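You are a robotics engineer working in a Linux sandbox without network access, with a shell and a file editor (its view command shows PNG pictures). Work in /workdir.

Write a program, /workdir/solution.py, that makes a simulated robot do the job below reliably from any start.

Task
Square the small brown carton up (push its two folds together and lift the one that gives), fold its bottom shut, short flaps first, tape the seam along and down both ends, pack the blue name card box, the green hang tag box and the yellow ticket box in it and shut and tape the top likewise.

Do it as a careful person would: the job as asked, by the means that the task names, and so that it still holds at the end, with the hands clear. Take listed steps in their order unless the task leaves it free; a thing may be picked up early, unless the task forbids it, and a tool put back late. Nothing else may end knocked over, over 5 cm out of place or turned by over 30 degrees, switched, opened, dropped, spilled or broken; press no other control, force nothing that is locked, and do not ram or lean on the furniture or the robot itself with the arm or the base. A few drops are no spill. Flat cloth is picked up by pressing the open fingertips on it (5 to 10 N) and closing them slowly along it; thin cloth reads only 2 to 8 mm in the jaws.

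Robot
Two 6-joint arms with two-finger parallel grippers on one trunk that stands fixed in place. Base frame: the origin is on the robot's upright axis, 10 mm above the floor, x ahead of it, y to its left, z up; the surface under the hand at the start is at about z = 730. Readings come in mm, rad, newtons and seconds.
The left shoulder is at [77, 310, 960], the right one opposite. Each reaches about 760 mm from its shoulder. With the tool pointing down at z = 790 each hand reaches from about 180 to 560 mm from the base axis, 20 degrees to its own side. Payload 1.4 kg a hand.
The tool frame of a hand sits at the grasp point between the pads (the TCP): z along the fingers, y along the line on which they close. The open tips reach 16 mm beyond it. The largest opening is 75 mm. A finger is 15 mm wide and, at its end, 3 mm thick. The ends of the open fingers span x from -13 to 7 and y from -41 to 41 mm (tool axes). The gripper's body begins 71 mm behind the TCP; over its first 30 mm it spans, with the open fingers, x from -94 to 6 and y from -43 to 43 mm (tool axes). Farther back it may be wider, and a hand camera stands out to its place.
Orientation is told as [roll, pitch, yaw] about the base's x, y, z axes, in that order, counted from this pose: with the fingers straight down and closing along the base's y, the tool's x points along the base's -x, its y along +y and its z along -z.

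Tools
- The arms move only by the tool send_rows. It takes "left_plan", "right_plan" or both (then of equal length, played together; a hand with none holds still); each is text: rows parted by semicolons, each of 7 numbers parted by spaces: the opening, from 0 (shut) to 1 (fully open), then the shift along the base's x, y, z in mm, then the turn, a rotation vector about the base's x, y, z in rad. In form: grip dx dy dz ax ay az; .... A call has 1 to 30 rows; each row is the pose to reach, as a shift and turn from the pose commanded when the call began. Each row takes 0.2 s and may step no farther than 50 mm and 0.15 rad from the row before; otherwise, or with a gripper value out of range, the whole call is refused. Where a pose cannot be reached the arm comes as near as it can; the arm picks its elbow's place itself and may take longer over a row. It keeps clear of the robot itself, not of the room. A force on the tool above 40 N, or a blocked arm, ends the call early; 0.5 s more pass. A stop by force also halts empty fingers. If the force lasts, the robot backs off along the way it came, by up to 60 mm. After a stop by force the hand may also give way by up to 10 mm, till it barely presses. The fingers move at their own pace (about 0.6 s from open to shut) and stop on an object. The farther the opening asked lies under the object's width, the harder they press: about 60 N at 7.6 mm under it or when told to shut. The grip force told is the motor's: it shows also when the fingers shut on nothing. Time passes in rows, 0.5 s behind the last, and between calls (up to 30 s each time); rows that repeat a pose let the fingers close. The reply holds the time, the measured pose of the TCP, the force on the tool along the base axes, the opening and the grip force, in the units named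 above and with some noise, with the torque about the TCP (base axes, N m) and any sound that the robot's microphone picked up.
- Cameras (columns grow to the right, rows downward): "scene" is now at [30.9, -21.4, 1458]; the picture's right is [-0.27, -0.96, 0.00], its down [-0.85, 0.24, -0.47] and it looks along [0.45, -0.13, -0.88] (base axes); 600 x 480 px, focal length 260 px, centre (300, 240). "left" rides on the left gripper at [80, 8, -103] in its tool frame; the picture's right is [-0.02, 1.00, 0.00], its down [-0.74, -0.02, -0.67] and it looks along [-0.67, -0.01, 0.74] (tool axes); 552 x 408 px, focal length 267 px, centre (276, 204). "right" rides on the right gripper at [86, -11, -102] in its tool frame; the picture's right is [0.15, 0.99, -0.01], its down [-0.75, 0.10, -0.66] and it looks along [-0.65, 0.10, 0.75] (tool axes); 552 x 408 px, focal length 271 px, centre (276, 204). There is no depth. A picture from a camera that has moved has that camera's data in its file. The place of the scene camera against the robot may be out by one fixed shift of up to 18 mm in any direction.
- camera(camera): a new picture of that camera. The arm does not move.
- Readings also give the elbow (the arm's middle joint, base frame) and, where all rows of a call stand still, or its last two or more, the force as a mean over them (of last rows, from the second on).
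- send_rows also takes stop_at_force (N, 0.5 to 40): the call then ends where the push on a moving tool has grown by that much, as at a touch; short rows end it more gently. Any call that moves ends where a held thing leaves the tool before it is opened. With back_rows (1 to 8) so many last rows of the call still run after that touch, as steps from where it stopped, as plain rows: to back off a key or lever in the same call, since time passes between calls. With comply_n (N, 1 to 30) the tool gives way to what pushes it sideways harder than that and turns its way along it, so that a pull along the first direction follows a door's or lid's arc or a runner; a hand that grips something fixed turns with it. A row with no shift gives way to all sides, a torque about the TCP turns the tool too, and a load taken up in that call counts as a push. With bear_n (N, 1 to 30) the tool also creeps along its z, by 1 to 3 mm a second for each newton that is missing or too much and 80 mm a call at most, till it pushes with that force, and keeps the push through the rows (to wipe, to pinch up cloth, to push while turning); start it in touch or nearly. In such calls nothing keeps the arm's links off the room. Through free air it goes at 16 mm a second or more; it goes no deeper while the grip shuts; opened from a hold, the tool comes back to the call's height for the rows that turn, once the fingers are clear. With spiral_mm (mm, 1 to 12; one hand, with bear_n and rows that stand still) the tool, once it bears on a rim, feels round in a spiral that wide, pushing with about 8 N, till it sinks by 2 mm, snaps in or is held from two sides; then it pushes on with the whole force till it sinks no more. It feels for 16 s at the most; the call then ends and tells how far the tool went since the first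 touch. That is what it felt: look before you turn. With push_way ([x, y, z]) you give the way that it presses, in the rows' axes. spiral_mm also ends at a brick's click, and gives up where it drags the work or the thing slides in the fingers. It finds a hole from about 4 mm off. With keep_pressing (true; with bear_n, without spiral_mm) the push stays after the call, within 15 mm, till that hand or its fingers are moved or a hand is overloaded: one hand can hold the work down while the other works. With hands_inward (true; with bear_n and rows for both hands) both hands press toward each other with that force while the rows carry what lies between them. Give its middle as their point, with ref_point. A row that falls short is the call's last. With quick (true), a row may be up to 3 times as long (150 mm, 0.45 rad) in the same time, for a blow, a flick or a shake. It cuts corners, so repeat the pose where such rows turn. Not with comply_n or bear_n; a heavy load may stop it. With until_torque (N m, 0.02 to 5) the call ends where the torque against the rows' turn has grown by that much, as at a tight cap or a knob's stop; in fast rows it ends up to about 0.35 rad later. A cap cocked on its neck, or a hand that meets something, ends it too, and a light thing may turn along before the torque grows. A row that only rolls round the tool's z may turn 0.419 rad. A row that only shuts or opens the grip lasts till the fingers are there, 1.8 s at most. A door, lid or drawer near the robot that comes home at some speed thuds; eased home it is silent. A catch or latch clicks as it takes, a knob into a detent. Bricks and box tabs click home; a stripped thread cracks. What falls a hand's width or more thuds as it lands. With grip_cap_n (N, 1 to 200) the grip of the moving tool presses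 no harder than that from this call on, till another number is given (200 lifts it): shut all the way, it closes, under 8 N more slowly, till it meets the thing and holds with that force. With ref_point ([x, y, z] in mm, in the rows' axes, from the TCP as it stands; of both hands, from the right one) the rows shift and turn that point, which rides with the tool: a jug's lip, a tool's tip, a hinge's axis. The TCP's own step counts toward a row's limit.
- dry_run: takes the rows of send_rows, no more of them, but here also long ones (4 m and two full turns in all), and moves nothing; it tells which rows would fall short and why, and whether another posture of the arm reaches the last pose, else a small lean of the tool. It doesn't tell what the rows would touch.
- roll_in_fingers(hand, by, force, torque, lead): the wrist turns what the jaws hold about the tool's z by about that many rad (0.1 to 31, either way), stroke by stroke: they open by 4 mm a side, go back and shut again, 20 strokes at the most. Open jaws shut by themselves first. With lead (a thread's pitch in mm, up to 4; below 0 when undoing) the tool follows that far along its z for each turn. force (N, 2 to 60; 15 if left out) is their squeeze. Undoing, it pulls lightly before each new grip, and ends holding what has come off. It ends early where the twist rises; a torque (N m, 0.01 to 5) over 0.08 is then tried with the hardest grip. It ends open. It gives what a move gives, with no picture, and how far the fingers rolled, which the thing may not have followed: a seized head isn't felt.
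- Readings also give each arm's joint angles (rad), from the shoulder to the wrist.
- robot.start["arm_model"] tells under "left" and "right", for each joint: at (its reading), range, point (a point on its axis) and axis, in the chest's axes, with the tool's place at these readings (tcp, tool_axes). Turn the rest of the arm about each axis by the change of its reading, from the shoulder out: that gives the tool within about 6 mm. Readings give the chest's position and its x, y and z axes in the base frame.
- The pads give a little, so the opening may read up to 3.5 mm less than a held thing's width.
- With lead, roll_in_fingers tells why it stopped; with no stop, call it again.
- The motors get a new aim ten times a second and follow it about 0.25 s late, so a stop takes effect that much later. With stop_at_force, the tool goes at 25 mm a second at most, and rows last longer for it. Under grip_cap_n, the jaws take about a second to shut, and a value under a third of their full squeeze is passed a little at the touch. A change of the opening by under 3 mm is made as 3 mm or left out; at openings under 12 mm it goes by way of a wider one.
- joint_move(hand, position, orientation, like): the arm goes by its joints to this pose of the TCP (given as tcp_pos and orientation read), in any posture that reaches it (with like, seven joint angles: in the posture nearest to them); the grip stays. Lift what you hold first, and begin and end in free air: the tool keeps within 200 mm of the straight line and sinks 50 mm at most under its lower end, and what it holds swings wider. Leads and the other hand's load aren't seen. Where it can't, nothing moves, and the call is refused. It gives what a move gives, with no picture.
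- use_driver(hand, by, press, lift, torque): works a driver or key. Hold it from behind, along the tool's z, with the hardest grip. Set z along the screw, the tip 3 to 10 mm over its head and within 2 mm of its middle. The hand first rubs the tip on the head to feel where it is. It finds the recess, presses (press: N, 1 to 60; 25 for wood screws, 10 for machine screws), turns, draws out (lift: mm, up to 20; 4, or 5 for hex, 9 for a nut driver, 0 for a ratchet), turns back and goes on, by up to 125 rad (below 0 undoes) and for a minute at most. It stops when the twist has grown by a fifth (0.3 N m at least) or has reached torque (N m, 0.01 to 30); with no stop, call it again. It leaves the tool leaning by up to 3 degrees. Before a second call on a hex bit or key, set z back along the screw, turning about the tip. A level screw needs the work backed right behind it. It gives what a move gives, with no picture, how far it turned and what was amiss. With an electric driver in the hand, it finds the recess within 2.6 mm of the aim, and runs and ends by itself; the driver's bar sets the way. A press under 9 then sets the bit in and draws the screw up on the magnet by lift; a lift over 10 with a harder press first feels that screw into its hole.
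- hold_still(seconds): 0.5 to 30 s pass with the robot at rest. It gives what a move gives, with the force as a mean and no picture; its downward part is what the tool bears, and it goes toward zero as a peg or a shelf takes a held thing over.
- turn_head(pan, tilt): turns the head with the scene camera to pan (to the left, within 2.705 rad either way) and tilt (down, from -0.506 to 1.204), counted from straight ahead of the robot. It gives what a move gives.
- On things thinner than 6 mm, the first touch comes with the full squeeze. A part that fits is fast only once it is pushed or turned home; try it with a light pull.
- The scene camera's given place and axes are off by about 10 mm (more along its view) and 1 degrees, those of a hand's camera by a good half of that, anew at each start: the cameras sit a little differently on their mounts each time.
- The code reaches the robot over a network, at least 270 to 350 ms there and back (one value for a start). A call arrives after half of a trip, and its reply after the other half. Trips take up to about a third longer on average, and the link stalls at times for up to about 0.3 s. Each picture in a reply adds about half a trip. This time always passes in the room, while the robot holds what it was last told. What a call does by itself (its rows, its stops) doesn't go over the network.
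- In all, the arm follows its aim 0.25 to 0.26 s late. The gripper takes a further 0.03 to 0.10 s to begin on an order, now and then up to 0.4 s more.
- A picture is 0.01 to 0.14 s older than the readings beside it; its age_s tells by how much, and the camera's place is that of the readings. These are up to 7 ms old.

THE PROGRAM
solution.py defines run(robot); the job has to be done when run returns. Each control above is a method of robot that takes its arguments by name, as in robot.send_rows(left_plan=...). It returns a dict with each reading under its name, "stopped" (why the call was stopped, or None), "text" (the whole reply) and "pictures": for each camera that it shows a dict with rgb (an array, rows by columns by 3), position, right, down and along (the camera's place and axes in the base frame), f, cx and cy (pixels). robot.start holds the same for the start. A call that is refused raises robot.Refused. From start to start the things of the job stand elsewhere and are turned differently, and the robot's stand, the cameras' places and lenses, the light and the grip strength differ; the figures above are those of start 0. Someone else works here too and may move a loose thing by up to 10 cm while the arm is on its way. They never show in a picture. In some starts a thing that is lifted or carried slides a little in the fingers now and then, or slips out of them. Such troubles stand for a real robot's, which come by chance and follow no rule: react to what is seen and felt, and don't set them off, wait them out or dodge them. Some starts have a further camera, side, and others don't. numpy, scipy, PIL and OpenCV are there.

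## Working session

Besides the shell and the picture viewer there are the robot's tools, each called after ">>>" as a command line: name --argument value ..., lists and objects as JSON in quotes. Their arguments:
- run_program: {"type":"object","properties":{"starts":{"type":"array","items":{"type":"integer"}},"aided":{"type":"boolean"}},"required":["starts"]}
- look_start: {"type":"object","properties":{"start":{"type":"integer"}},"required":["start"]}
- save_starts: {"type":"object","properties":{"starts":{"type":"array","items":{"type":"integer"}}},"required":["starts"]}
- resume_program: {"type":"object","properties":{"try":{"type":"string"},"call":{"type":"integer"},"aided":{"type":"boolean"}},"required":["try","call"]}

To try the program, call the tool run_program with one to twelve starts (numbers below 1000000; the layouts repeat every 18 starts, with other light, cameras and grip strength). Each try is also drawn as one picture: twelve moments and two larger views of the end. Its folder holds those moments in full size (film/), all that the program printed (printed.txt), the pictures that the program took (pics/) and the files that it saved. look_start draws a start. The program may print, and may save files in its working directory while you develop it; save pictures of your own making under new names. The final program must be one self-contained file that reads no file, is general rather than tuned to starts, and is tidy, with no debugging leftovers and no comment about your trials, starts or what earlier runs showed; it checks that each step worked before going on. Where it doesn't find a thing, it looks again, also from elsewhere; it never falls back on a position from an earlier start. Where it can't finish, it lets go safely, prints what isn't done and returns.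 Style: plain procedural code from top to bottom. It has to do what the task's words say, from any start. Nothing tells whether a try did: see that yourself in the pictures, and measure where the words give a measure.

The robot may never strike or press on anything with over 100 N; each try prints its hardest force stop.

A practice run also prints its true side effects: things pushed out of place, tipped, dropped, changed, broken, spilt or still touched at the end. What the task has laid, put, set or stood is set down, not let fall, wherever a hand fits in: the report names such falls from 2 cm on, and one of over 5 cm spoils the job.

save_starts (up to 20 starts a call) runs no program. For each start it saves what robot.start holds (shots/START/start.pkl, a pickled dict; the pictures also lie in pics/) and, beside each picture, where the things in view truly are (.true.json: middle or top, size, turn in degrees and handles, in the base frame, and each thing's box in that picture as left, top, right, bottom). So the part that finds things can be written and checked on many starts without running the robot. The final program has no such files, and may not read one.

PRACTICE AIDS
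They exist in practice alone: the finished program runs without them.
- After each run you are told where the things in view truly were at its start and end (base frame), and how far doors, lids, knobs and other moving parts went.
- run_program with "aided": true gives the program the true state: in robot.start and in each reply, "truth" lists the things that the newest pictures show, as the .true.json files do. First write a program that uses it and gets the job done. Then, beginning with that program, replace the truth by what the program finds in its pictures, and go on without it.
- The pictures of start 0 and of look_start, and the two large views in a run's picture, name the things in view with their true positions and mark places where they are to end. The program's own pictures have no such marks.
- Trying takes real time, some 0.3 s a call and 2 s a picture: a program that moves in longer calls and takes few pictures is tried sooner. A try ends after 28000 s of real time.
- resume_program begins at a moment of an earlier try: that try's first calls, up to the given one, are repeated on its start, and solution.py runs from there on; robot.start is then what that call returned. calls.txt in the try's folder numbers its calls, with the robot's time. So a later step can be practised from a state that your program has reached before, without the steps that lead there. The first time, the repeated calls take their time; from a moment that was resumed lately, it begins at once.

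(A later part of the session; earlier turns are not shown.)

View /workdir/dev/m1.png

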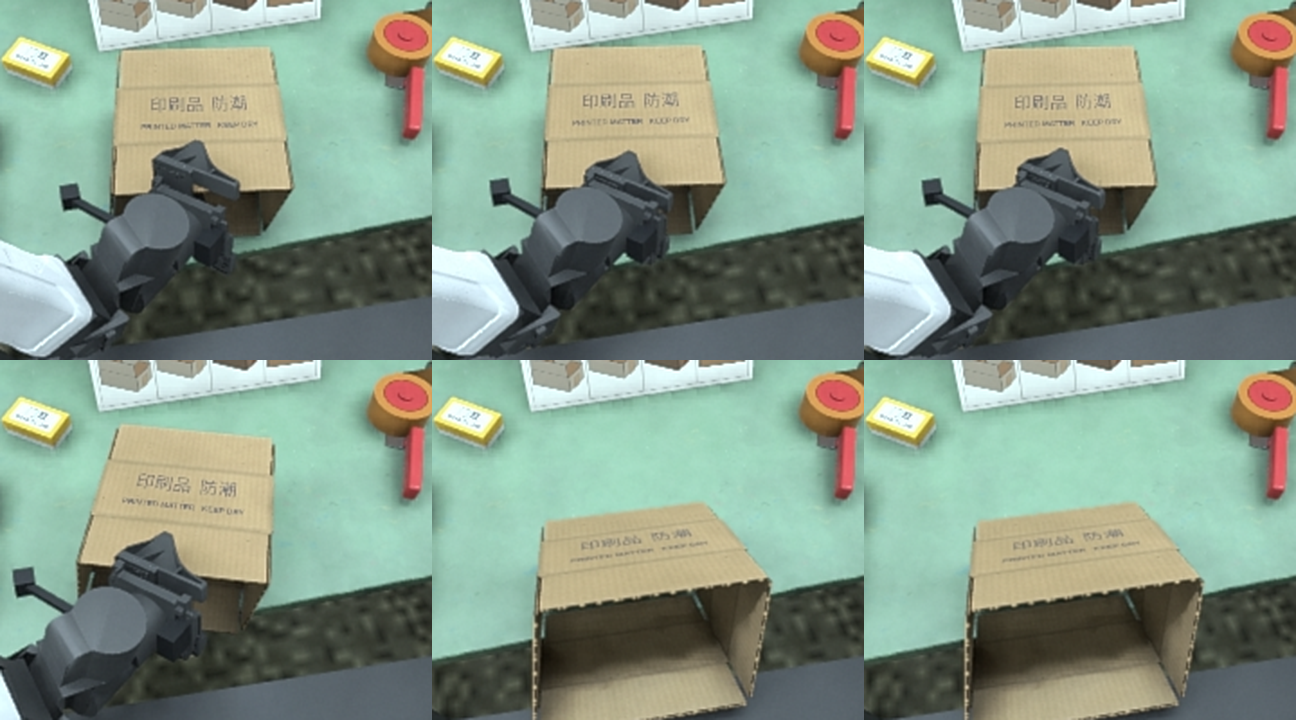

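```bash
cd /workdir && wc -l src/*.py && cat src/g_turn.py && cat src/m_run.py
```

```text
  319 src/a_motion.py
  247 src/b_room.py
  462 src/c_sight.py
  125 src/d_survey.py
  115 src/e_boxes.py
  150 src/f_square.py
  120 src/g_turn.py
  194 src/h_fold.py
  282 src/i_tape.py
   61 src/j_pack.py
   32 src/k_places.py
   26 src/m_run.py
 2133 total

# ---------------------------------------------------------------- standing the carton up and turning it over

FLAP_GRIP = 25


def facing(direction):
    """The number of the carton's wall that faces this way."""
    return int(np.argmin([wall.R[:, 1] @ direction for wall in panels(S.carton)[::3]]))


def with_flaps(carton, end, ks, angle):
    flaps = carton.flaps.copy()
    flaps[end, ks] = angle * DEG
    return carton_with(carton, flaps=flaps)


def stands_at(spot, within=1.0):
    return (np.linalg.norm(S.carton.place - spot.place) < 22 * within
            and abs(wrap(S.carton.yaw - spot.yaw, np.pi)) < 7 * DEG * within)


def pinch(flap, inward, slant):
    """A hand holding a flap by its faces, the fingers slanting along it."""
    out, inward = flap.R[:, 2], inward * flap.R[:, 0]
    return aim(flap.middle + 14 * out - 15 * inward + 4 * Z,
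               tool_axes(np.sin(slant * DEG) * inward - np.cos(slant * DEG) * out, -inward), point=NONE)


def holds_flap(hand):
    return 1.5 < S.now[hand + "_width"] < 6


def ways_to_carry(spot, stance, tips):
    """Each way to stand the carton at the spot by one flap: the hand, the carton's stages and the hand's goals."""
    carton, end = S.carton, BOTTOM if stance[2, 2] > 0 else TOP
    tipping = turn_vector(stance @ carton.stance.T)
    least = wrap(spot.yaw - carton.yaw - np.pi / 4, np.pi) + np.pi / 4
    hands = HANDS[::-1] if np.allclose(carton.stance, LYING) else HANDS
    far_first = sorted((0, 2), key=lambda k: panels(carton)[3 * k].R[:, 1] @ [1, 0.5, 0])
    for swing, hand, k in product((least, least - np.pi), hands, [facing(Z)] if tips else far_first):
        stages = [with_flaps(carton_with(carton, place=carton.place + part * (spot.place - carton.place),
                                         yaw=carton.yaw + part * swing, stance=turn(part * tipping) @ carton.stance),
                             end, k, np.interp(part, [0, 0.4, 1], [-24, 0, 6]) if tips else carton.flaps[end, k] / DEG)
                  for part in np.linspace(0, 1, 9)]
        flaps = [panels(stage)[3 * k + 1 + end] for stage in stages]
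        inward = np.sign(flaps[0].R[:, 0] @ [0.5, -SIDE[hand], 0])
        for way, slant in product((inward, -inward), (35, 25, 15, 45)):
            path = [pinch(flap, way, slant) for flap in flaps]
            before = changed(path[0], (48 if slant < 40 else 60) * flaps[0].R[:, 2] - 14 * tips * Z, opening=50 + 25 * tips)
            yield hand, stages, [before, *path]


def carry_carton(spot, stance):
    """Takes the carton by a flap and stands it at the spot with that flap up."""
    carton, solids = S.carton, obstacles("carton")
    tips = not np.allclose(carton.stance, stance)
    hand, stages, (before, *path) = max(ways_to_carry(spot, stance, tips),
                                        key=lambda way: min(12, ease(way[0], way[2], solids)))
    travel(**{hand: before})
    settle(hand, within=3)
    move(10, **{hand: changed(path[0], -14 * tips * Z, opening=before.opening)})
    move(options=dict(grip_cap_n=FLAP_GRIP),
         **{hand: [changed(path[0], -down * tips * Z) for down in (12, 9, 6, 3, 0, 0, 0)]})
    carried = (holds_flap(hand)
               and move(20 if tips else 12, **{hand: [changed(goal, (25 if tips else 6) * Z) for goal in path[1:]]})
               and move(8, **{hand: changed(path[-1], -4 * Z)}))
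    loose = open_fingers(hand, 40)
    move(15, **{hand: changed(loose, -60 * loose.R[:, 2])})
    guesses = [carton_with(carton, place=stage.place, yaw=stage.yaw, stance=landed)
               for stage in (stages[-1:] if carried else stages[::-4]) for landed in (stance, carton.stance)[:1 + tips]]
    keep_carton(guesses[0])
    locate_carton([*guesses, carton], shear=0.15 if np.allclose(carton.stance, LYING) else 0.04)


def cradling(hand, spot, first, part, up=0, gap=0, force=0):
    """A hand pressing on a long wall of the carton at this spot, when it has been tipped by a part of a right angle."""
    ahead, angle = heading((1 - part) * wrap(spot.yaw, np.pi)), (first + 90 * part) * DEG
    inward, toe = SIDE[hand] * cross(ahead, Z), np.cos(angle) * ahead - np.sin(angle) * Z
    return aim(spot.place + (S.table + FLAP + LONG_HALF + up) * Z - (WIDTH / 2 + BOARD + gap) * inward,
               tool_axes(inward + 0.33 * toe, toe), 50 * (hand == "right"), force * (inward + 0.06 * Z))


def tipping_margin(spot, first):
    return min(reach_margin(hand, [cradling(hand, spot, first, part, gap=30) for part in (0, 1)]) for hand in HANDS)


def tip_on_end():
    """The hands take the carton by its long walls and stand it on its far end. Three points of touch keep it from swinging."""
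    carton, end = S.carton, carton_with(S.carton, yaw=0.0, stance=ON_END)
    first = max(range(25, 51, 5), key=partial(tipping_margin, carton))

    def go(step, *stages):
        move(step, **{hand: [cradling(hand, carton, first, *stage) for stage in stages] for hand in HANDS})

    travel(**{hand: cradling(hand, carton, first, 0, 20, 30, 0) for hand in HANDS})
    go(10, (0, 0, 14, 0))
    settle(*HANDS, within=3)
    go(4, (0, 0, 0, 0), (0, 0, 0, 9))
    go(10, (0, 15, 0, 9), (0.15, 35, 0, 9), (0.3, 52, 0, 9))
    go(10, (0.5, 54, 0, 9), (0.7, 46, 0, 9), (0.85, 32, 0, 9), (1, 15, 0, 9))
    go(5, (1, -6, 0, 9), (1, -6, 0, 0), (1, 0, 30, 0))
    keep_carton(end)
    locate_carton([end, carton, carton_with(end, stance=TOP_UP)], shear=0.03)


def bring_carton(spot, stance, within=1.0):
    """Gets the carton, however it stands now, to stand at the spot with the wanted end up."""
    for attempt in range(8):
        if np.allclose(S.carton.stance, stance) and stands_at(spot, within + attempt / 8):
            return
        if S.carton.stance[2, 2] * stance[2, 2] > -0.5:
            carry_carton(spot, stance)
        elif np.allclose(stance, BOTTOM_UP):
            break
        elif stands_at(S.taping[BOTTOM], 2):
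            tip_on_end()
        else:
            raise Failed("the carton stands where it cannot be turned over")
    raise Failed("the carton does not come to stand as it should")

# ---------------------------------------------------------------- the job

def stand_up():
    bring_carton(S.folding, BOTTOM_UP)


def turn_over():
    bring_carton(S.folding, TOP_UP)
    inspect_carton("left")


STEPS = [("finding the things", survey),
         ("making room", make_room),
         ("laying the flat carton ready", slide_flat_carton),
         ("squaring the carton up", square_up),
         ("standing it bottom up", stand_up),
         ("folding the short bottom flaps", fold_short_flaps),
         ("folding the long bottom flaps", crease_long_flaps),
         ("taping the bottom", shut_and_tape),
         ("turning the carton over", turn_over),
         *((f"packing the {name}", partial(pack, name)) for name in BOX_COLOURS),
         ("folding the short top flaps", fold_short_flaps),
         ("folding the long top flaps", crease_long_flaps),
         ("taping the top", shut_and_tape),
         ("putting the tape gun back", put_gun_back)]
```

```bash
cd /workdir && cat src/a_motion.py && cat dev/dbg.py && cat dev/b.sh dev/o.sh dev/e39.py
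```

```text
import re
from contextlib import suppress
from functools import partial
from itertools import product
from types import SimpleNamespace as Record

import cv2
import numpy as np
from scipy import ndimage
from scipy.optimize import least_squares
from scipy.spatial.transform import Rotation

# Lengths are in mm, angles in rad and forces in N, in the robot's base frame.
HANDS = ("left", "right")
SIDE = {"left": 1, "right": -1}
X, Y, Z = np.eye(3)
NONE = np.zeros(3)
DEG = np.pi / 180

S = Record()  # the robot, its last readings and what is known of the room


class Failed(Exception):
    """A step did not work and could not be put right."""


# ---------------------------------------------------------------- geometry

def unit(v):
    return np.asarray(v, float) / np.linalg.norm(v)


def cross(a, b):
    return np.array([a[1] * b[2] - a[2] * b[1], a[2] * b[0] - a[0] * b[2], a[0] * b[1] - a[1] * b[0]])


def turn(vector):
    return cv2.Rodrigues(np.asarray(vector, float))[0]


def turn_vector(R):
    return Rotation.from_matrix(R).as_rotvec()


def heading(angle):
    return np.array([np.cos(angle), np.sin(angle), 0.0])


def bearing(v):
    return np.arctan2(v[1], v[0])


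def wrap(angle, period=2 * np.pi):
    return (angle + period / 2) % period - period / 2


def tool_axes(along, camera_side):
    """Tool orientation with the fingers along one direction and the camera toward another."""
    z = unit(along)
    x = unit(camera_side - z * (camera_side @ z))
    return np.column_stack([x, cross(z, x), z])


# ---------------------------------------------------------------- the arms
# Joints: azimuth, shoulder, elbow, wrist pitch, wrist side lean, roll.

LOW = np.array([-2.58, -1.535, 0.30, -1.535, -1.535, -2.059])
HIGH = np.array([2.58, 2.059, 3.054, 1.535, 1.535, 2.059])
STIFFNESS = np.array([80, 80, 80, 10, 10, 10]) * 1000.0
GEAR_GIVE = np.array([0.04, 0.04, 0.04, 0.4, 0.4, 0.4]) * DEG / 1000
FRICTION = np.array([3.7, 3.7, 3.7, 7.5, 7, 6]) / 1000
LOAD_FRICTION = np.array([0, 1.2, 1.2, 1.5, 5, 0]) / 1e6
UPPER_ARM, FOREARM, FOREARM_BEND = 264.0, np.hypot(245, 60), np.arctan2(60, 245)
TOOL_DOWN = np.diag([-1.0, 1.0, -1.0])
TIP = np.array([0.0, 0.0, 16.0])
OPEN = 75.0


def chain(hand, q):
    """TCP, tool axes, and each joint's place and axis."""
    ahead, left = heading(q[0]), heading(q[0] + np.pi / 2)
    root = np.array([60.0, 300.0 * SIDE[hand], 960.0])
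    shoulder = root + 20 * ahead
    elbow = shoulder + UPPER_ARM * (np.sin(q[1]) * ahead + np.cos(q[1]) * Z)
    slope = q[1] + q[2] - FOREARM_BEND
    wrist = elbow + FOREARM * (np.sin(slope) * ahead + np.cos(slope) * Z)
    pitch = q[1] + q[2] + q[3]
    link = np.sin(pitch) * ahead + np.cos(pitch) * Z
    under = np.cos(pitch) * ahead - np.sin(pitch) * Z
    knuckle = wrist + 74 * link
    z = np.cos(q[4]) * link + np.sin(q[4]) * left
    x = np.cos(q[5]) * under + np.sin(q[5]) * cross(z, under)
    return (knuckle + 166.2 * z + 44 * x, np.column_stack([x, cross(z, x), z]),
            np.array([root, shoulder, elbow, wrist, knuckle, knuckle]), np.array([Z, left, left, left, -under, z]))


def joints_for(hand, p, R):
    """The one posture that gives this pose. Beyond reach, the elbow angle comes out below its range."""
    z = R[:, 2]
    w = p - 166.2 * z - 44 * R[:, 0] - [60, 300 * SIDE[hand], 960]
    azimuth = bearing(w)
    ahead, left = heading(azimuth), heading(azimuth + np.pi / 2)
    pitch = wrap(np.arctan2(-z[2], z @ ahead) - 1) + 1
    r, v = w @ ahead - 20 - 74 * np.cos(pitch), w[2] + 74 * np.sin(pitch)
    d = np.clip(np.hypot(r, v), 30, UPPER_ARM + FOREARM - 0.01)
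    shoulder = np.arctan2(r, v) - np.arccos((UPPER_ARM ** 2 + d * d - FOREARM ** 2) / (2 * UPPER_ARM * d))
    elbow = np.pi + FOREARM_BEND - np.arccos((UPPER_ARM ** 2 + FOREARM ** 2 - d * d) / (2 * UPPER_ARM * FOREARM))
    under = -np.sin(pitch) * ahead - np.cos(pitch) * Z
    return np.array([azimuth, shoulder, elbow - max(0, np.hypot(r, v) - d) / 100, pitch + np.pi / 2 - shoulder - elbow,
                     np.arcsin(np.clip(z @ left, -1, 1)), np.arctan2(cross(under, R[:, 0]) @ z, under @ R[:, 0])])


def joint_margin(q):
    """The least angle to a joint's limit; 2 mm left to stretch count as a degree."""
    return min(np.minimum(q - LOW, HIGH - q).min(), 0.56 * (q[2] - FOREARM_BEND) ** 2)


def torques(links, force, place):
    return np.einsum("ij,ij->i", links[3], np.cross(place - links[2], force))


def own_weight(links):
    p, R, at, _ = links
    masses = ((2, 14.4, (at[1] + at[2]) / 2), (3, 9.6, (at[2] + at[3]) / 2), (4, 4.6, 0.2 * at[3] + 0.8 * at[4]),
              (6, 10.3, at[5] + 63 * R[:, 2]))
    return sum(torques(links, -weight * Z, place) * (np.arange(6) < count) for count, weight, place in masses)


def load_torques(hand, links):
    weight, place = S.arm[hand].load
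    return torques(links, -weight * Z, links[0] + links[1] @ place)


def reading_error(hand, q):
    """What the true joint angles have over those that are read."""
    links = chain(hand, q)
    return S.arm[hand].offset + GEAR_GIVE * (own_weight(links) + load_torques(hand, links))


def read_pose(hand):
    return (np.array(S.now[hand + "_tcp_pos"], float),
            Rotation.from_euler("xyz", S.now[hand + "_orientation"]).as_matrix() @ TOOL_DOWN)


def read_joints(hand):
    return joints_for(hand, *read_pose(hand))


def true_pose(hand, q=None):
    q = read_joints(hand) if q is None else q
    p, R = chain(hand, q + reading_error(hand, q))[:2]
    return p + S.arm[hand].shift, R


def where(hand, point=TIP):
    p, R = true_pose(hand)
    return p + R @ point


def aim(place, R, opening=0.0, push=NONE, point=TIP):
    """A goal for a hand: its point (tool axes) at this place, pushing with this force; opening in mm."""
    return Record(place=np.array(place, float), R=R, opening=opening, push=np.array(push, float), point=point)


def changed(goal, shift=NONE, **values):
    return Record(**{**vars(goal), "place": goal.place + shift, **values})


def posture(hand, goal):
    return joints_for(hand, goal.place - goal.R @ goal.point - S.arm[hand].shift, goal.R)


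def reach_margin(hand, goals):
    return min(joint_margin(posture(hand, goal) - S.arm[hand].offset) for goal in goals)


def command_for(hand, goal):
    """The pose to command so that the soft joints come to rest at the goal and push as it says."""
    arm = S.arm[hand]
    q = posture(hand, goal)
    links = chain(hand, q)
    q = q - reading_error(hand, q)
    arm.sense = np.clip(arm.sense + (q - arm.wanted) / 0.003, -1, 1)
    arm.wanted = q
    effort = torques(links, goal.push, goal.place) - load_torques(hand, links)
    friction = FRICTION + LOAD_FRICTION * np.abs(effort - own_weight(links))
    q = q + effort / STIFFNESS + friction * arm.sense + arm.trim
    return chain(hand, np.clip(q, LOW + 0.01, HIGH - 0.01))[:2]


def rows_for(paths):
    """For each row, every hand's opening and commanded pose; a step that is too long for one row is divided."""
    rows, last = [], {hand: S.arm[hand].command for hand in paths}
    for goals in zip(*paths.values()):
        commands = {hand: command_for(hand, goal) for hand, goal in zip(paths, goals)}
        steps = {hand: (p - last[hand][0], turn_vector(R @ last[hand][1].T)) for hand, (p, R) in commands.items()}
        count = 1 + int(max(max(np.linalg.norm(shift) / 49, np.linalg.norm(angle) / 0.145) for shift, angle in steps.values()))
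        for part in np.arange(1, count + 1) / count:
            rows.append({hand: (goal.opening, last[hand][0] + part * steps[hand][0], turn(part * steps[hand][1]) @ last[hand][1])
                         for hand, goal in zip(paths, goals)})
        last = commands
    return rows


def play(paths, **options):
    """Sends each hand through its goals, one a row. Tells whether all rows were played."""
    rows = rows_for(paths)
    for first in range(0, len(rows), 30):
        plans, before = {}, {hand: (0, *S.arm[hand].command) for hand in paths}
        for hand, (_, p0, R0) in before.items():
            part = [row[hand] for row in rows[first:first + 30]]
            plans[hand + "_plan"] = ";".join(" ".join("%.5f" % v for v in (opening / OPEN, *(p - p0), *turn_vector(R @ R0.T)))
                                             for opening, p, R in part)
            S.arm[hand].command = part[-1][1:]
        S.now = S.robot.send_rows(**plans, **options)
        S.heard += "".join(line for line in S.now["text"].splitlines() if line.startswith("heard"))
        short = dict(re.findall(r"(left|right) hand out of reach.*?row (\d+)", S.now["text"]))
        if S.now["stopped"] or short:
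            for hand, path in paths.items():
                take_stock(hand, path[-1])
                if not S.now["stopped"]:
                    reached = min(map(int, short.values())) - (hand in short)
                    S.arm[hand].command, S.arm[hand].unsure = [before, *rows[first:]][reached][hand][1:], True
            return False
    for hand, path in paths.items():
        S.arm[hand].goal = path[-1]
    return True


def relax(hand):
    """Commands the arm to where it stands. After a row that fell short, its commanded pose is only roughly known."""
    pose = read_pose(hand)
    with suppress(S.robot.Refused):
        S.now = S.robot.joint_move(hand=hand, position=list(S.now[hand + "_tcp_pos"]),
                                   orientation=list(S.now[hand + "_orientation"]), like=list(S.now[hand + "_joint angles"]))
        S.arm[hand].command, S.arm[hand].unsure = pose, False


def take_stock(hand, goal):
    """Notes that the arm is commanded to where it stands, as at the start and after a stop."""
    arm = S.arm[hand]
    arm.command, arm.wanted, arm.sense = read_pose(hand), read_joints(hand), np.zeros(6)
    arm.goal = aim(where(hand, goal.point), true_pose(hand)[1], goal.opening, point=goal.point)


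def between(hand, a, b, part, by_joints):
    if by_joints:
        p, R = chain(hand, (1 - part) * posture(hand, a) + part * posture(hand, b))[:2]
        place = p + S.arm[hand].shift + R @ b.point
    else:
        place = (1 - part) * (a.place + a.R @ (b.point - a.point)) + part * b.place
        R = turn(part * turn_vector(b.R @ a.R.T)) @ a.R
    return aim(place, R, b.opening, (1 - part) * a.push + part * b.push, b.point)


def rows_needed(hand, a, b, step, by_joints):
    """So many rows keep each step within step mm, and its turn and change of force in proportion."""
    goals = [between(hand, a, b, part, by_joints) for part in np.linspace(0, 1, 5)]
    need = 0
    for g, h in zip(goals, goals[1:]):
        shift = max(np.linalg.norm(h.place - g.place), np.linalg.norm(h.place - g.place - (h.R - g.R) @ b.point))
        angle = np.linalg.norm(turn_vector(h.R @ g.R.T))
        wrist = np.abs((posture(hand, h) - posture(hand, g))[3:] * [250, 180, 60]).max()
        need = max(need, max(shift / step, wrist / step, angle / 0.09) + np.linalg.norm(h.push - g.push) / 2.5)
    return max(1, int(np.ceil(4 * need)))


def move(step=30, by_joints=False, options=None, **goals):
    """Moves one hand, or both in step, through a goal or a list of goals."""
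    goals = {hand: goal if isinstance(goal, list) else [goal] for hand, goal in goals.items()}
    paths = {hand: [] for hand in goals}
    last = {hand: S.arm[hand].goal for hand in goals}
    for hand in goals if by_joints else ():
        S.arm[hand].trim = np.zeros(6)
    for stage in zip(*goals.values()):
        stage = dict(zip(goals, stage))
        count = max(rows_needed(hand, last[hand], stage[hand], step, by_joints) for hand in stage)
        for hand in stage:
            paths[hand] += [between(hand, last[hand], stage[hand], (i + 1) / count, by_joints) for i in range(count)]
        last = stage
    return play(paths, **(options or {}))


def open_fingers(hand, opening):
    goal = changed(S.arm[hand].goal, opening=opening, push=NONE)
    play({hand: [goal] * 3})
    return goal


def miss(hand):
    """How far the hand is from its goal, not counting the direction in which it presses on something."""
    goal = S.arm[hand].goal
    error = goal.place - where(hand, goal.point)
    return np.linalg.norm(error - goal.push * (error @ goal.push) / (goal.push @ goal.push + 1e-9))


def settle(*hands, within=1.5, rounds=3):
    """Trims the commands till the readings agree with the goals, and leaves a push as it is."""
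    for _ in range(rounds):
        off = [hand for hand in hands if miss(hand) > within]
        if not off:
            return
        for hand in off:
            arm = S.arm[hand]
            error = arm.wanted - read_joints(hand)
            pressing = torques(chain(hand, arm.wanted), arm.goal.push, arm.goal.place)
            error -= pressing / STIFFNESS * (pressing @ error) / (pressing @ (pressing / STIFFNESS) + 1e-9)
            arm.trim = np.clip(arm.trim + 0.6 * error, -0.05, 0.05)
            arm.sense = np.where(np.abs(error) > 0.002, 0.5 * (arm.sense + np.sign(error)), arm.sense)
        play({hand: [S.arm[hand].goal] for hand in off})


def wake(robot):
    S.robot, S.now, S.heard = robot, robot.start, ""
    S.arm = {hand: Record(offset=np.zeros(6), shift=NONE, trim=np.zeros(6), load=(0.0, NONE), carried=np.zeros((0, 4)),
                          unsure=False) for hand in HANDS}
    for hand in HANDS:
        take_stock(hand, aim(NONE, TOOL_DOWN, min(OPEN, S.now[hand + "_width"])))


# ---- debug layer (development only)
import builtins, pickle, copy, sys, time as _time
np.set_printoptions(precision=2,suppress=True,linewidth=200)
_f=open('out.txt','w'); VERB=[0]; CALLS=[0]
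def print(*a): builtins.print(*a,file=_f,flush=True)
def I(v): return '['+' '.join('%.0f'%x for x in np.ravel(v))+']'
class Spy:
    def __init__(s,r): s.r=r; s.start=r.start; s.Refused=r.Refused; s.truth=r.start.get('truth')
    def __getattr__(s,n):
        def f(**k):
            try: o=getattr(s.r,n)(**k)
            except s.Refused as e: print('REFUSED',n,e); raise
            finally: CALLS[0]+=1
            s.truth=o.get('truth',s.truth)
            if n=='joint_move': print('RELAX',CALLS[0],k['hand'],caller())
            return o
        return f
def caller():
    f=sys._getframe(2); o=[]
    while f and len(o)<2:
        if f.f_code.co_name not in('move','play','<module>','g','<genexpr>','relax','go'): o.append(f.f_code.co_name)
        f=f.f_back
    return '<'.join(o)
def things():
    T=S.robot.truth; return (T['things'] if isinstance(T,dict) else T) or []
def truth(name):
    for t in things():
        if t['name']==name: return t
def pic(c): return S.robot.camera(camera=c)['pictures'][c]
def state():
    o=[]
    for t in things():
        n=t['name']
        if 'now' in t and 'carton' in n:
            if abs(t['now'])>1.5 and n[-4:]=='flap' and not (abs(t['now']-90)<1.5 and 'bottom' in n and S.carton.taped): o.append(''.join(w[0] for w in n.split()[3:5])+'=%.0f'%t['now'])
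            elif n.endswith('back wall'): o.append('sh=%.0f'%(180-t['now']))
            elif n.endswith('left wall'): o.append('sh=%.0f'%t['now'])
        elif n=='small brown carton': o.append('C%s y%.0f t%.0f'%(I(t['centre']),t['yaw'],t['tilt']))
    return ' '.join(sorted(set(o)))
def angles(tag='',*cams):
    for c in cams if S.robot.truth else (): pic(c)
    print('##',CALLS[0],tag,state())
def hook(name,after=None,before=None):
    f=globals()[name]
    def g(*a,**k):
        if before: before(*a,**k)
        r=f(*a,**k)
        if after: after(r,*a,**k)
        return r
    globals()[name]=g
def _(ok,paths,**o):
    ex=[l for l in S.last_text.split('\n') if not l.startswith(('left_','right_','time_s','chest','head','left joints','right joints')) and 'stops so far' not in l and l.strip('heard: ip,')]
    if not ok or ex: print('NOTE',CALLS[0],caller(),[x.replace('approached as far as the arm can','').replace('the commanded pose is now the measured one','').replace('(the readings are from after the stop)','') for x in ex],*[I(joints_for(h,*S.arm[h].command)/DEG) for h in paths if not ok])
    for h,p in paths.items():
        g=p[-1]; m=[np.minimum(q-LOW,HIGH-q) for q in (posture(h,x)-S.arm[h].offset for x in p)]; m=np.min(m,0)
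        if m.min()<0.01: print('LIMIT',CALLS[0],caller(),h,I(m/DEG))
        if VERB[0]: print('  ',CALLS[0],h[0],I(g.place),'err',(where(h,g.point)-g.place).round(1),'F',I(felt(h)))
hook('play',_)
def save(tag):
    pickle.dump({k:v for k,v in vars(S).items() if k not in('robot',)}|{'calls':CALLS[0]},open('state_%s.pkl'%tag,'wb'))
def restore(robot,blob):
    import base64,zlib
    d=pickle.loads(zlib.decompress(base64.b64decode(blob))); CALLS[0]=d.pop('calls'); vars(S).update(d); S.robot=robot; S.heard=""
    vars(S).setdefault('gun_moved',False); [vars(a).setdefault('unsure',False) for a in S.arm.values()]
    if isinstance(getattr(S,'taping',0),Record): S.taping.swivel=0; S.taping=[S.taping,choose_taping_place(98)]
def steps(first=None,last=99):
    for i,(n,f) in list(enumerate(STEPS))[getattr(S,'step',0) if first is None else first:last+1]:
        S.step=i; save('%02d'%i); print('STEP',i,n,'call',CALLS[0],'t',S.now['time_s'],'cpu %.0f'%_time.process_time()); f()
    S.step=i+1; save('%02d'%S.step); print('DONE','call',CALLS[0],'t',S.now['time_s'])
def run(robot):
    import traceback
    robot=Spy(robot); _s=robot.send_rows
    def send_rows(**k): o=_s(**k); S.last_text=o['text']; return o
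    robot.send_rows=send_rows
    try:
        if 'BLOB' in globals(): restore(robot,BLOB)
        else: wake(robot)
        main(robot)
    except Exception as e:
        print('FAILED',CALLS[0],repr(e),'<'.join('%s:%d'%(x.name,x.lineno) for x in traceback.extract_tb(e.__traceback__)[::-1] if x.name!='g')); save('crash')
        for c in ('scene','left','right'): pic(c)
        angles('crash '+' '.join(LINE))
_easiest=easiest
def easiest(hand,plans,*t):
    plans=list(plans); p=_easiest(hand,plans,*t); e=ease(hand,p,obstacles(*t))
    if e<8: print('   easiest',caller(),hand,'%.0f'%e)
    return p
def snap(tag,v,c):
    im=cv2.resize(v.rgb.astype(np.uint8),None,fx=2,fy=2,interpolation=cv2.INTER_CUBIC)
    for s in panels(c):
        for p in project(v,corners(s)): cv2.circle(im,tuple(np.round(p*2+.5).astype(int)),1,(255,0,0),-1)
    x,y=(2*project(v,c.place+(S.table+100)*Z)).astype(int)
    cv2.imwrite('see_%03d_%s.png'%(CALLS[0],tag),im[max(0,y-170):y+170,max(0,x-220):x+220,::-1])
SEEN={}
hook('look',lambda v,n: SEEN.__setitem__(n,v))
def stance_name(c): return [n for n in ('LYING','BOTTOM_UP','ON_END','TOP_UP') if np.allclose(globals()[n],c.stance)]
def _(c,*a,**k):
    print('SEE',CALLS[0],*stance_name(c),I(c.place[:2]),'yaw %.0f sh %.0f'%(c.yaw/DEG,c.shear/DEG),'%.2f'%refit_carton([SEEN['scene']],c,radii=(2,))[1],I(c.flaps[upper_end()]/DEG) if 'flaps' in k else '','|',state()); snap('c',SEEN['scene'],c)
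hook('locate_carton',_)
hook('inspect_carton',lambda v,h: print('INSPECT',I(S.carton.place[:2]),I(carton_values(S.carton)[2:]/DEG),'|',state(),inside()))
def inside():
    c=truth('small brown carton inside')
    if not c: return ''
    a=heading(wrap(c['yaw']*DEG+np.pi/2,np.pi)); A=np.c_[a,cross(Z,a),Z]; o=np.array(c.get('centre',c.get('top')))
    return ' '.join('%s%s y%.0f t%.0f'%(n[0],I((t['centre']-o)@A),wrap(t['yaw']-c['yaw'],180),t['tilt']) for n in BOX_COLOURS for t in [truth(n)] if t and n not in S.things)
SHARE=[0]
hook('fit',lambda r,*a,**k: SHARE.__setitem__(0,r[1]))
def _(ok,v,n,rough):
    t=truth(n); k=S.things.get(n); p,y=(S.gun[:2],S.gun[2]) if ok and n=='tape gun' else (k[0].middle[:2],bearing(k[0].R[:,0])) if ok else (rough[:2],rough[2])
    t=t or truth('red '+n)
    if v.name!='scene' or not ok: print('  meas',CALLS[0],v.name[0],n.split()[0],'ok' if ok else 'NO','%.2f'%SHARE[0],I(p),'%.0f'%(y/DEG),*(['off',I(p-t['centre'][:2]),'%.0f'%wrap(y/DEG-t['yaw'],180),'t%.0f'%t['tilt']] if t else []))
hook('measure',_)
hook('calibrate',lambda r,*a: print('CAL %.2f'%r,'table %.1f'%S.table,*[I(S.arm[h].offset/DEG*10)+I(S.arm[h].shift) for h in HANDS]))
hook('choose_taping_place',lambda s,h: print('T',I(s.place[:2]),I([s.yaw/DEG,s.swivel/DEG])))
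hook('drag_box',before=lambda n,s: print('DRAG',CALLS[0],n,I(S.things[n][0].middle[:2]),I(s.middle[:2])))
hook('take_box',lambda r,n,g: print('TAKE',CALLS[0],n.split()[0],r,S.now['left_width']))
hook('pick_gun',lambda r,g: (print('GUN',CALLS[0],g,S.now['right_width']),save('gun%d'%S.step)))
hook('seen_inside',lambda r,v,n: print('INSIDE',n,r))
for _n in ('search','spread_long_flaps','tip_on_end','raise_fold','carry_carton','bend_long_flap'): hook(_n,before=lambda *a,n=_n: print(n.upper(),CALLS[0]))
def _(r,paths,**k): angles('pushed %s %s'%(r,' '.join(I(where(h,S.arm[h].goal.point)-S.arm[h].goal.place)+I(felt(h)) for h in paths)),'scene')
hook('push_through',_)
hook('hold_long_flaps',lambda r: save('held%d'%S.step))
def felt(hand):
    """force that the tip exerts, from joint deflection (friction not removed)"""
    q=read_joints(hand); L=chain(hand,q); tau=(joints_for(hand,*S.arm[hand].command)-q)*STIFFNESS; p=L[0]+L[1]@S.arm[hand].goal.point
    J=np.array([torques(L,e,p) for e in np.eye(3)]).T; w=1/((FRICTION+LOAD_FRICTION*np.abs(own_weight(L)))*STIFFNESS)
    return np.linalg.lstsq(J*w[:,None],tau*w,rcond=None)[0]
def gun_slip():
    t=truth('red tape gun'); p,R=true_pose('right')
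    return I((t['centre']-(p+R@(S.held.roller-S.held.axes@ROLLER)))) if t else ''
LINE=[]
def rep(tag):
    A=np.column_stack([S.seam.way,cross(Z,S.seam.way),Z]); o=S.carton.place+(S.table+SEAM_HEIGHT[upper_end()])*Z
    LINE.append(tag+','.join('%.0f'%x for x in ((where('right',S.held.roller)-o)@A)[::2])+S.heard.replace('heard: ','').replace(', ','').replace('rip','R').replace('snap','S'))
def flush(tag): print('  '+tag,CALLS[0],' '.join(LINE),'|',state(),gun_slip()); LINE.clear()
hook('roll',lambda r,*t,**k: k.get('force',6)>0 and rep('f' if k.get('force',6)<3 else ''))
hook('cut_tape',lambda r,t: flush('cut'))
hook('land',lambda r,*a: flush('land %s'%r)); hook('tape_top',lambda r,*a: flush('top'))
hook('shut_and_tape',lambda r: S.robot.truth and ends()); STEPS=[(n,globals().get(getattr(f,'__name__',''),f)) for n,f in STEPS]
def ends():
    c=S.carton; u=heading(wrap(c.yaw,np.pi)); h=165 if upper_end()==BOTTOM else 98; ims=[]
    for sgn in (1,-1):
        t=c.place+sgn*113*u+(S.table+h-20)*Z; solids=obstacles(); oa=laden_at('right')
        def goal(v): 
            R=chain('left',[-0.5,0,np.pi/2,*v[:3]])[1]; d=unit(R@S.camera['left'].axes@[v[3],v[4],1]); return aim(t-v[5]*d,R,OPEN,point=S.camera['left'].place),d
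        def score(v):
            g,d=goal(v); q=posture('left',g); return min(0,joint_margin(q)-0.1)*10+min(0,clearance('left',q,OPEN,solids,oa)-25)/10-sgn*d@u+min(0,-d[2]-0.5)*2
        v=best_by_trial(score,[0,-1.4,-2,-.8,-.6,130],[2.6,1.4,2,.8,-.1,260]); g,d=goal(v); print(d,score(v))
        travel(left=goal_at('left',posture('left',g),OPEN)); w=look('left'); side=cross(Z,u)
        for o,a,n in ((t+20*Z-sgn*125*u,sgn*u,125),(t+20*Z,-Z,100)):
            A,B=np.meshgrid(np.arange(0,n,.4),np.arange(-60,60,.4)); im=sample(w.rgb,project(w,o+A[...,None]*a+B[...,None]*side)); ims.append(im*170/np.percentile(im,95))
    cv2.imwrite('ends_%d.png'%CALLS[0],np.clip(np.hstack([ims[1][:,::-1],ims[0][:,::-1],ims[2],ims[3]]),0,255).astype(np.uint8)[...,::-1]); park('left')
#!/bin/bash
# usage: b.sh eN [state.pkl]  -> solution.py (experiment build)
cd /workdir
cat src/[a-y]_*.py dev/dbg.py > solution.py
if [ -n "$2" ]; then python3 -c "
import zlib,base64,pickle
b=open('$2','rb').read(); print('BLOB=',base64.b64encode(zlib.compress(b)))
import sys; sys.stderr.write('resume at call %d\n'%pickle.loads(b)['calls'])" >> solution.py; fi
cat dev/$1.py >> solution.py
python3 -m py_compile solution.py && rm -rf __pycache__
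#!/bin/bash
# prints out.txt of all tries of the last run (or run number $1)
n=${1:-$(ls -d /workdir/runs/* | tail -1 | sed 's/.*\/\([0-9]*\)_.*/\1/')}
for d in /workdir/runs/${n}*; do echo "== $(basename $d)"; grep -E "${G:-.}" $d/out.txt | tail -${T:-200} | cut -c1-${W:-200}; done
def main(robot):
    def _(r,paths,**k):
        if 'carry_carton' in caller():
            for h in paths: g=S.arm[h].goal; angles(I(g.place)+I(where(h,g.point)-g.place)+I(felt(h))+' w%.1f'%S.now[h+'_width'],'scene','left')
    hook('play',_); carry_carton(S.folding,BOTTOM_UP)
```

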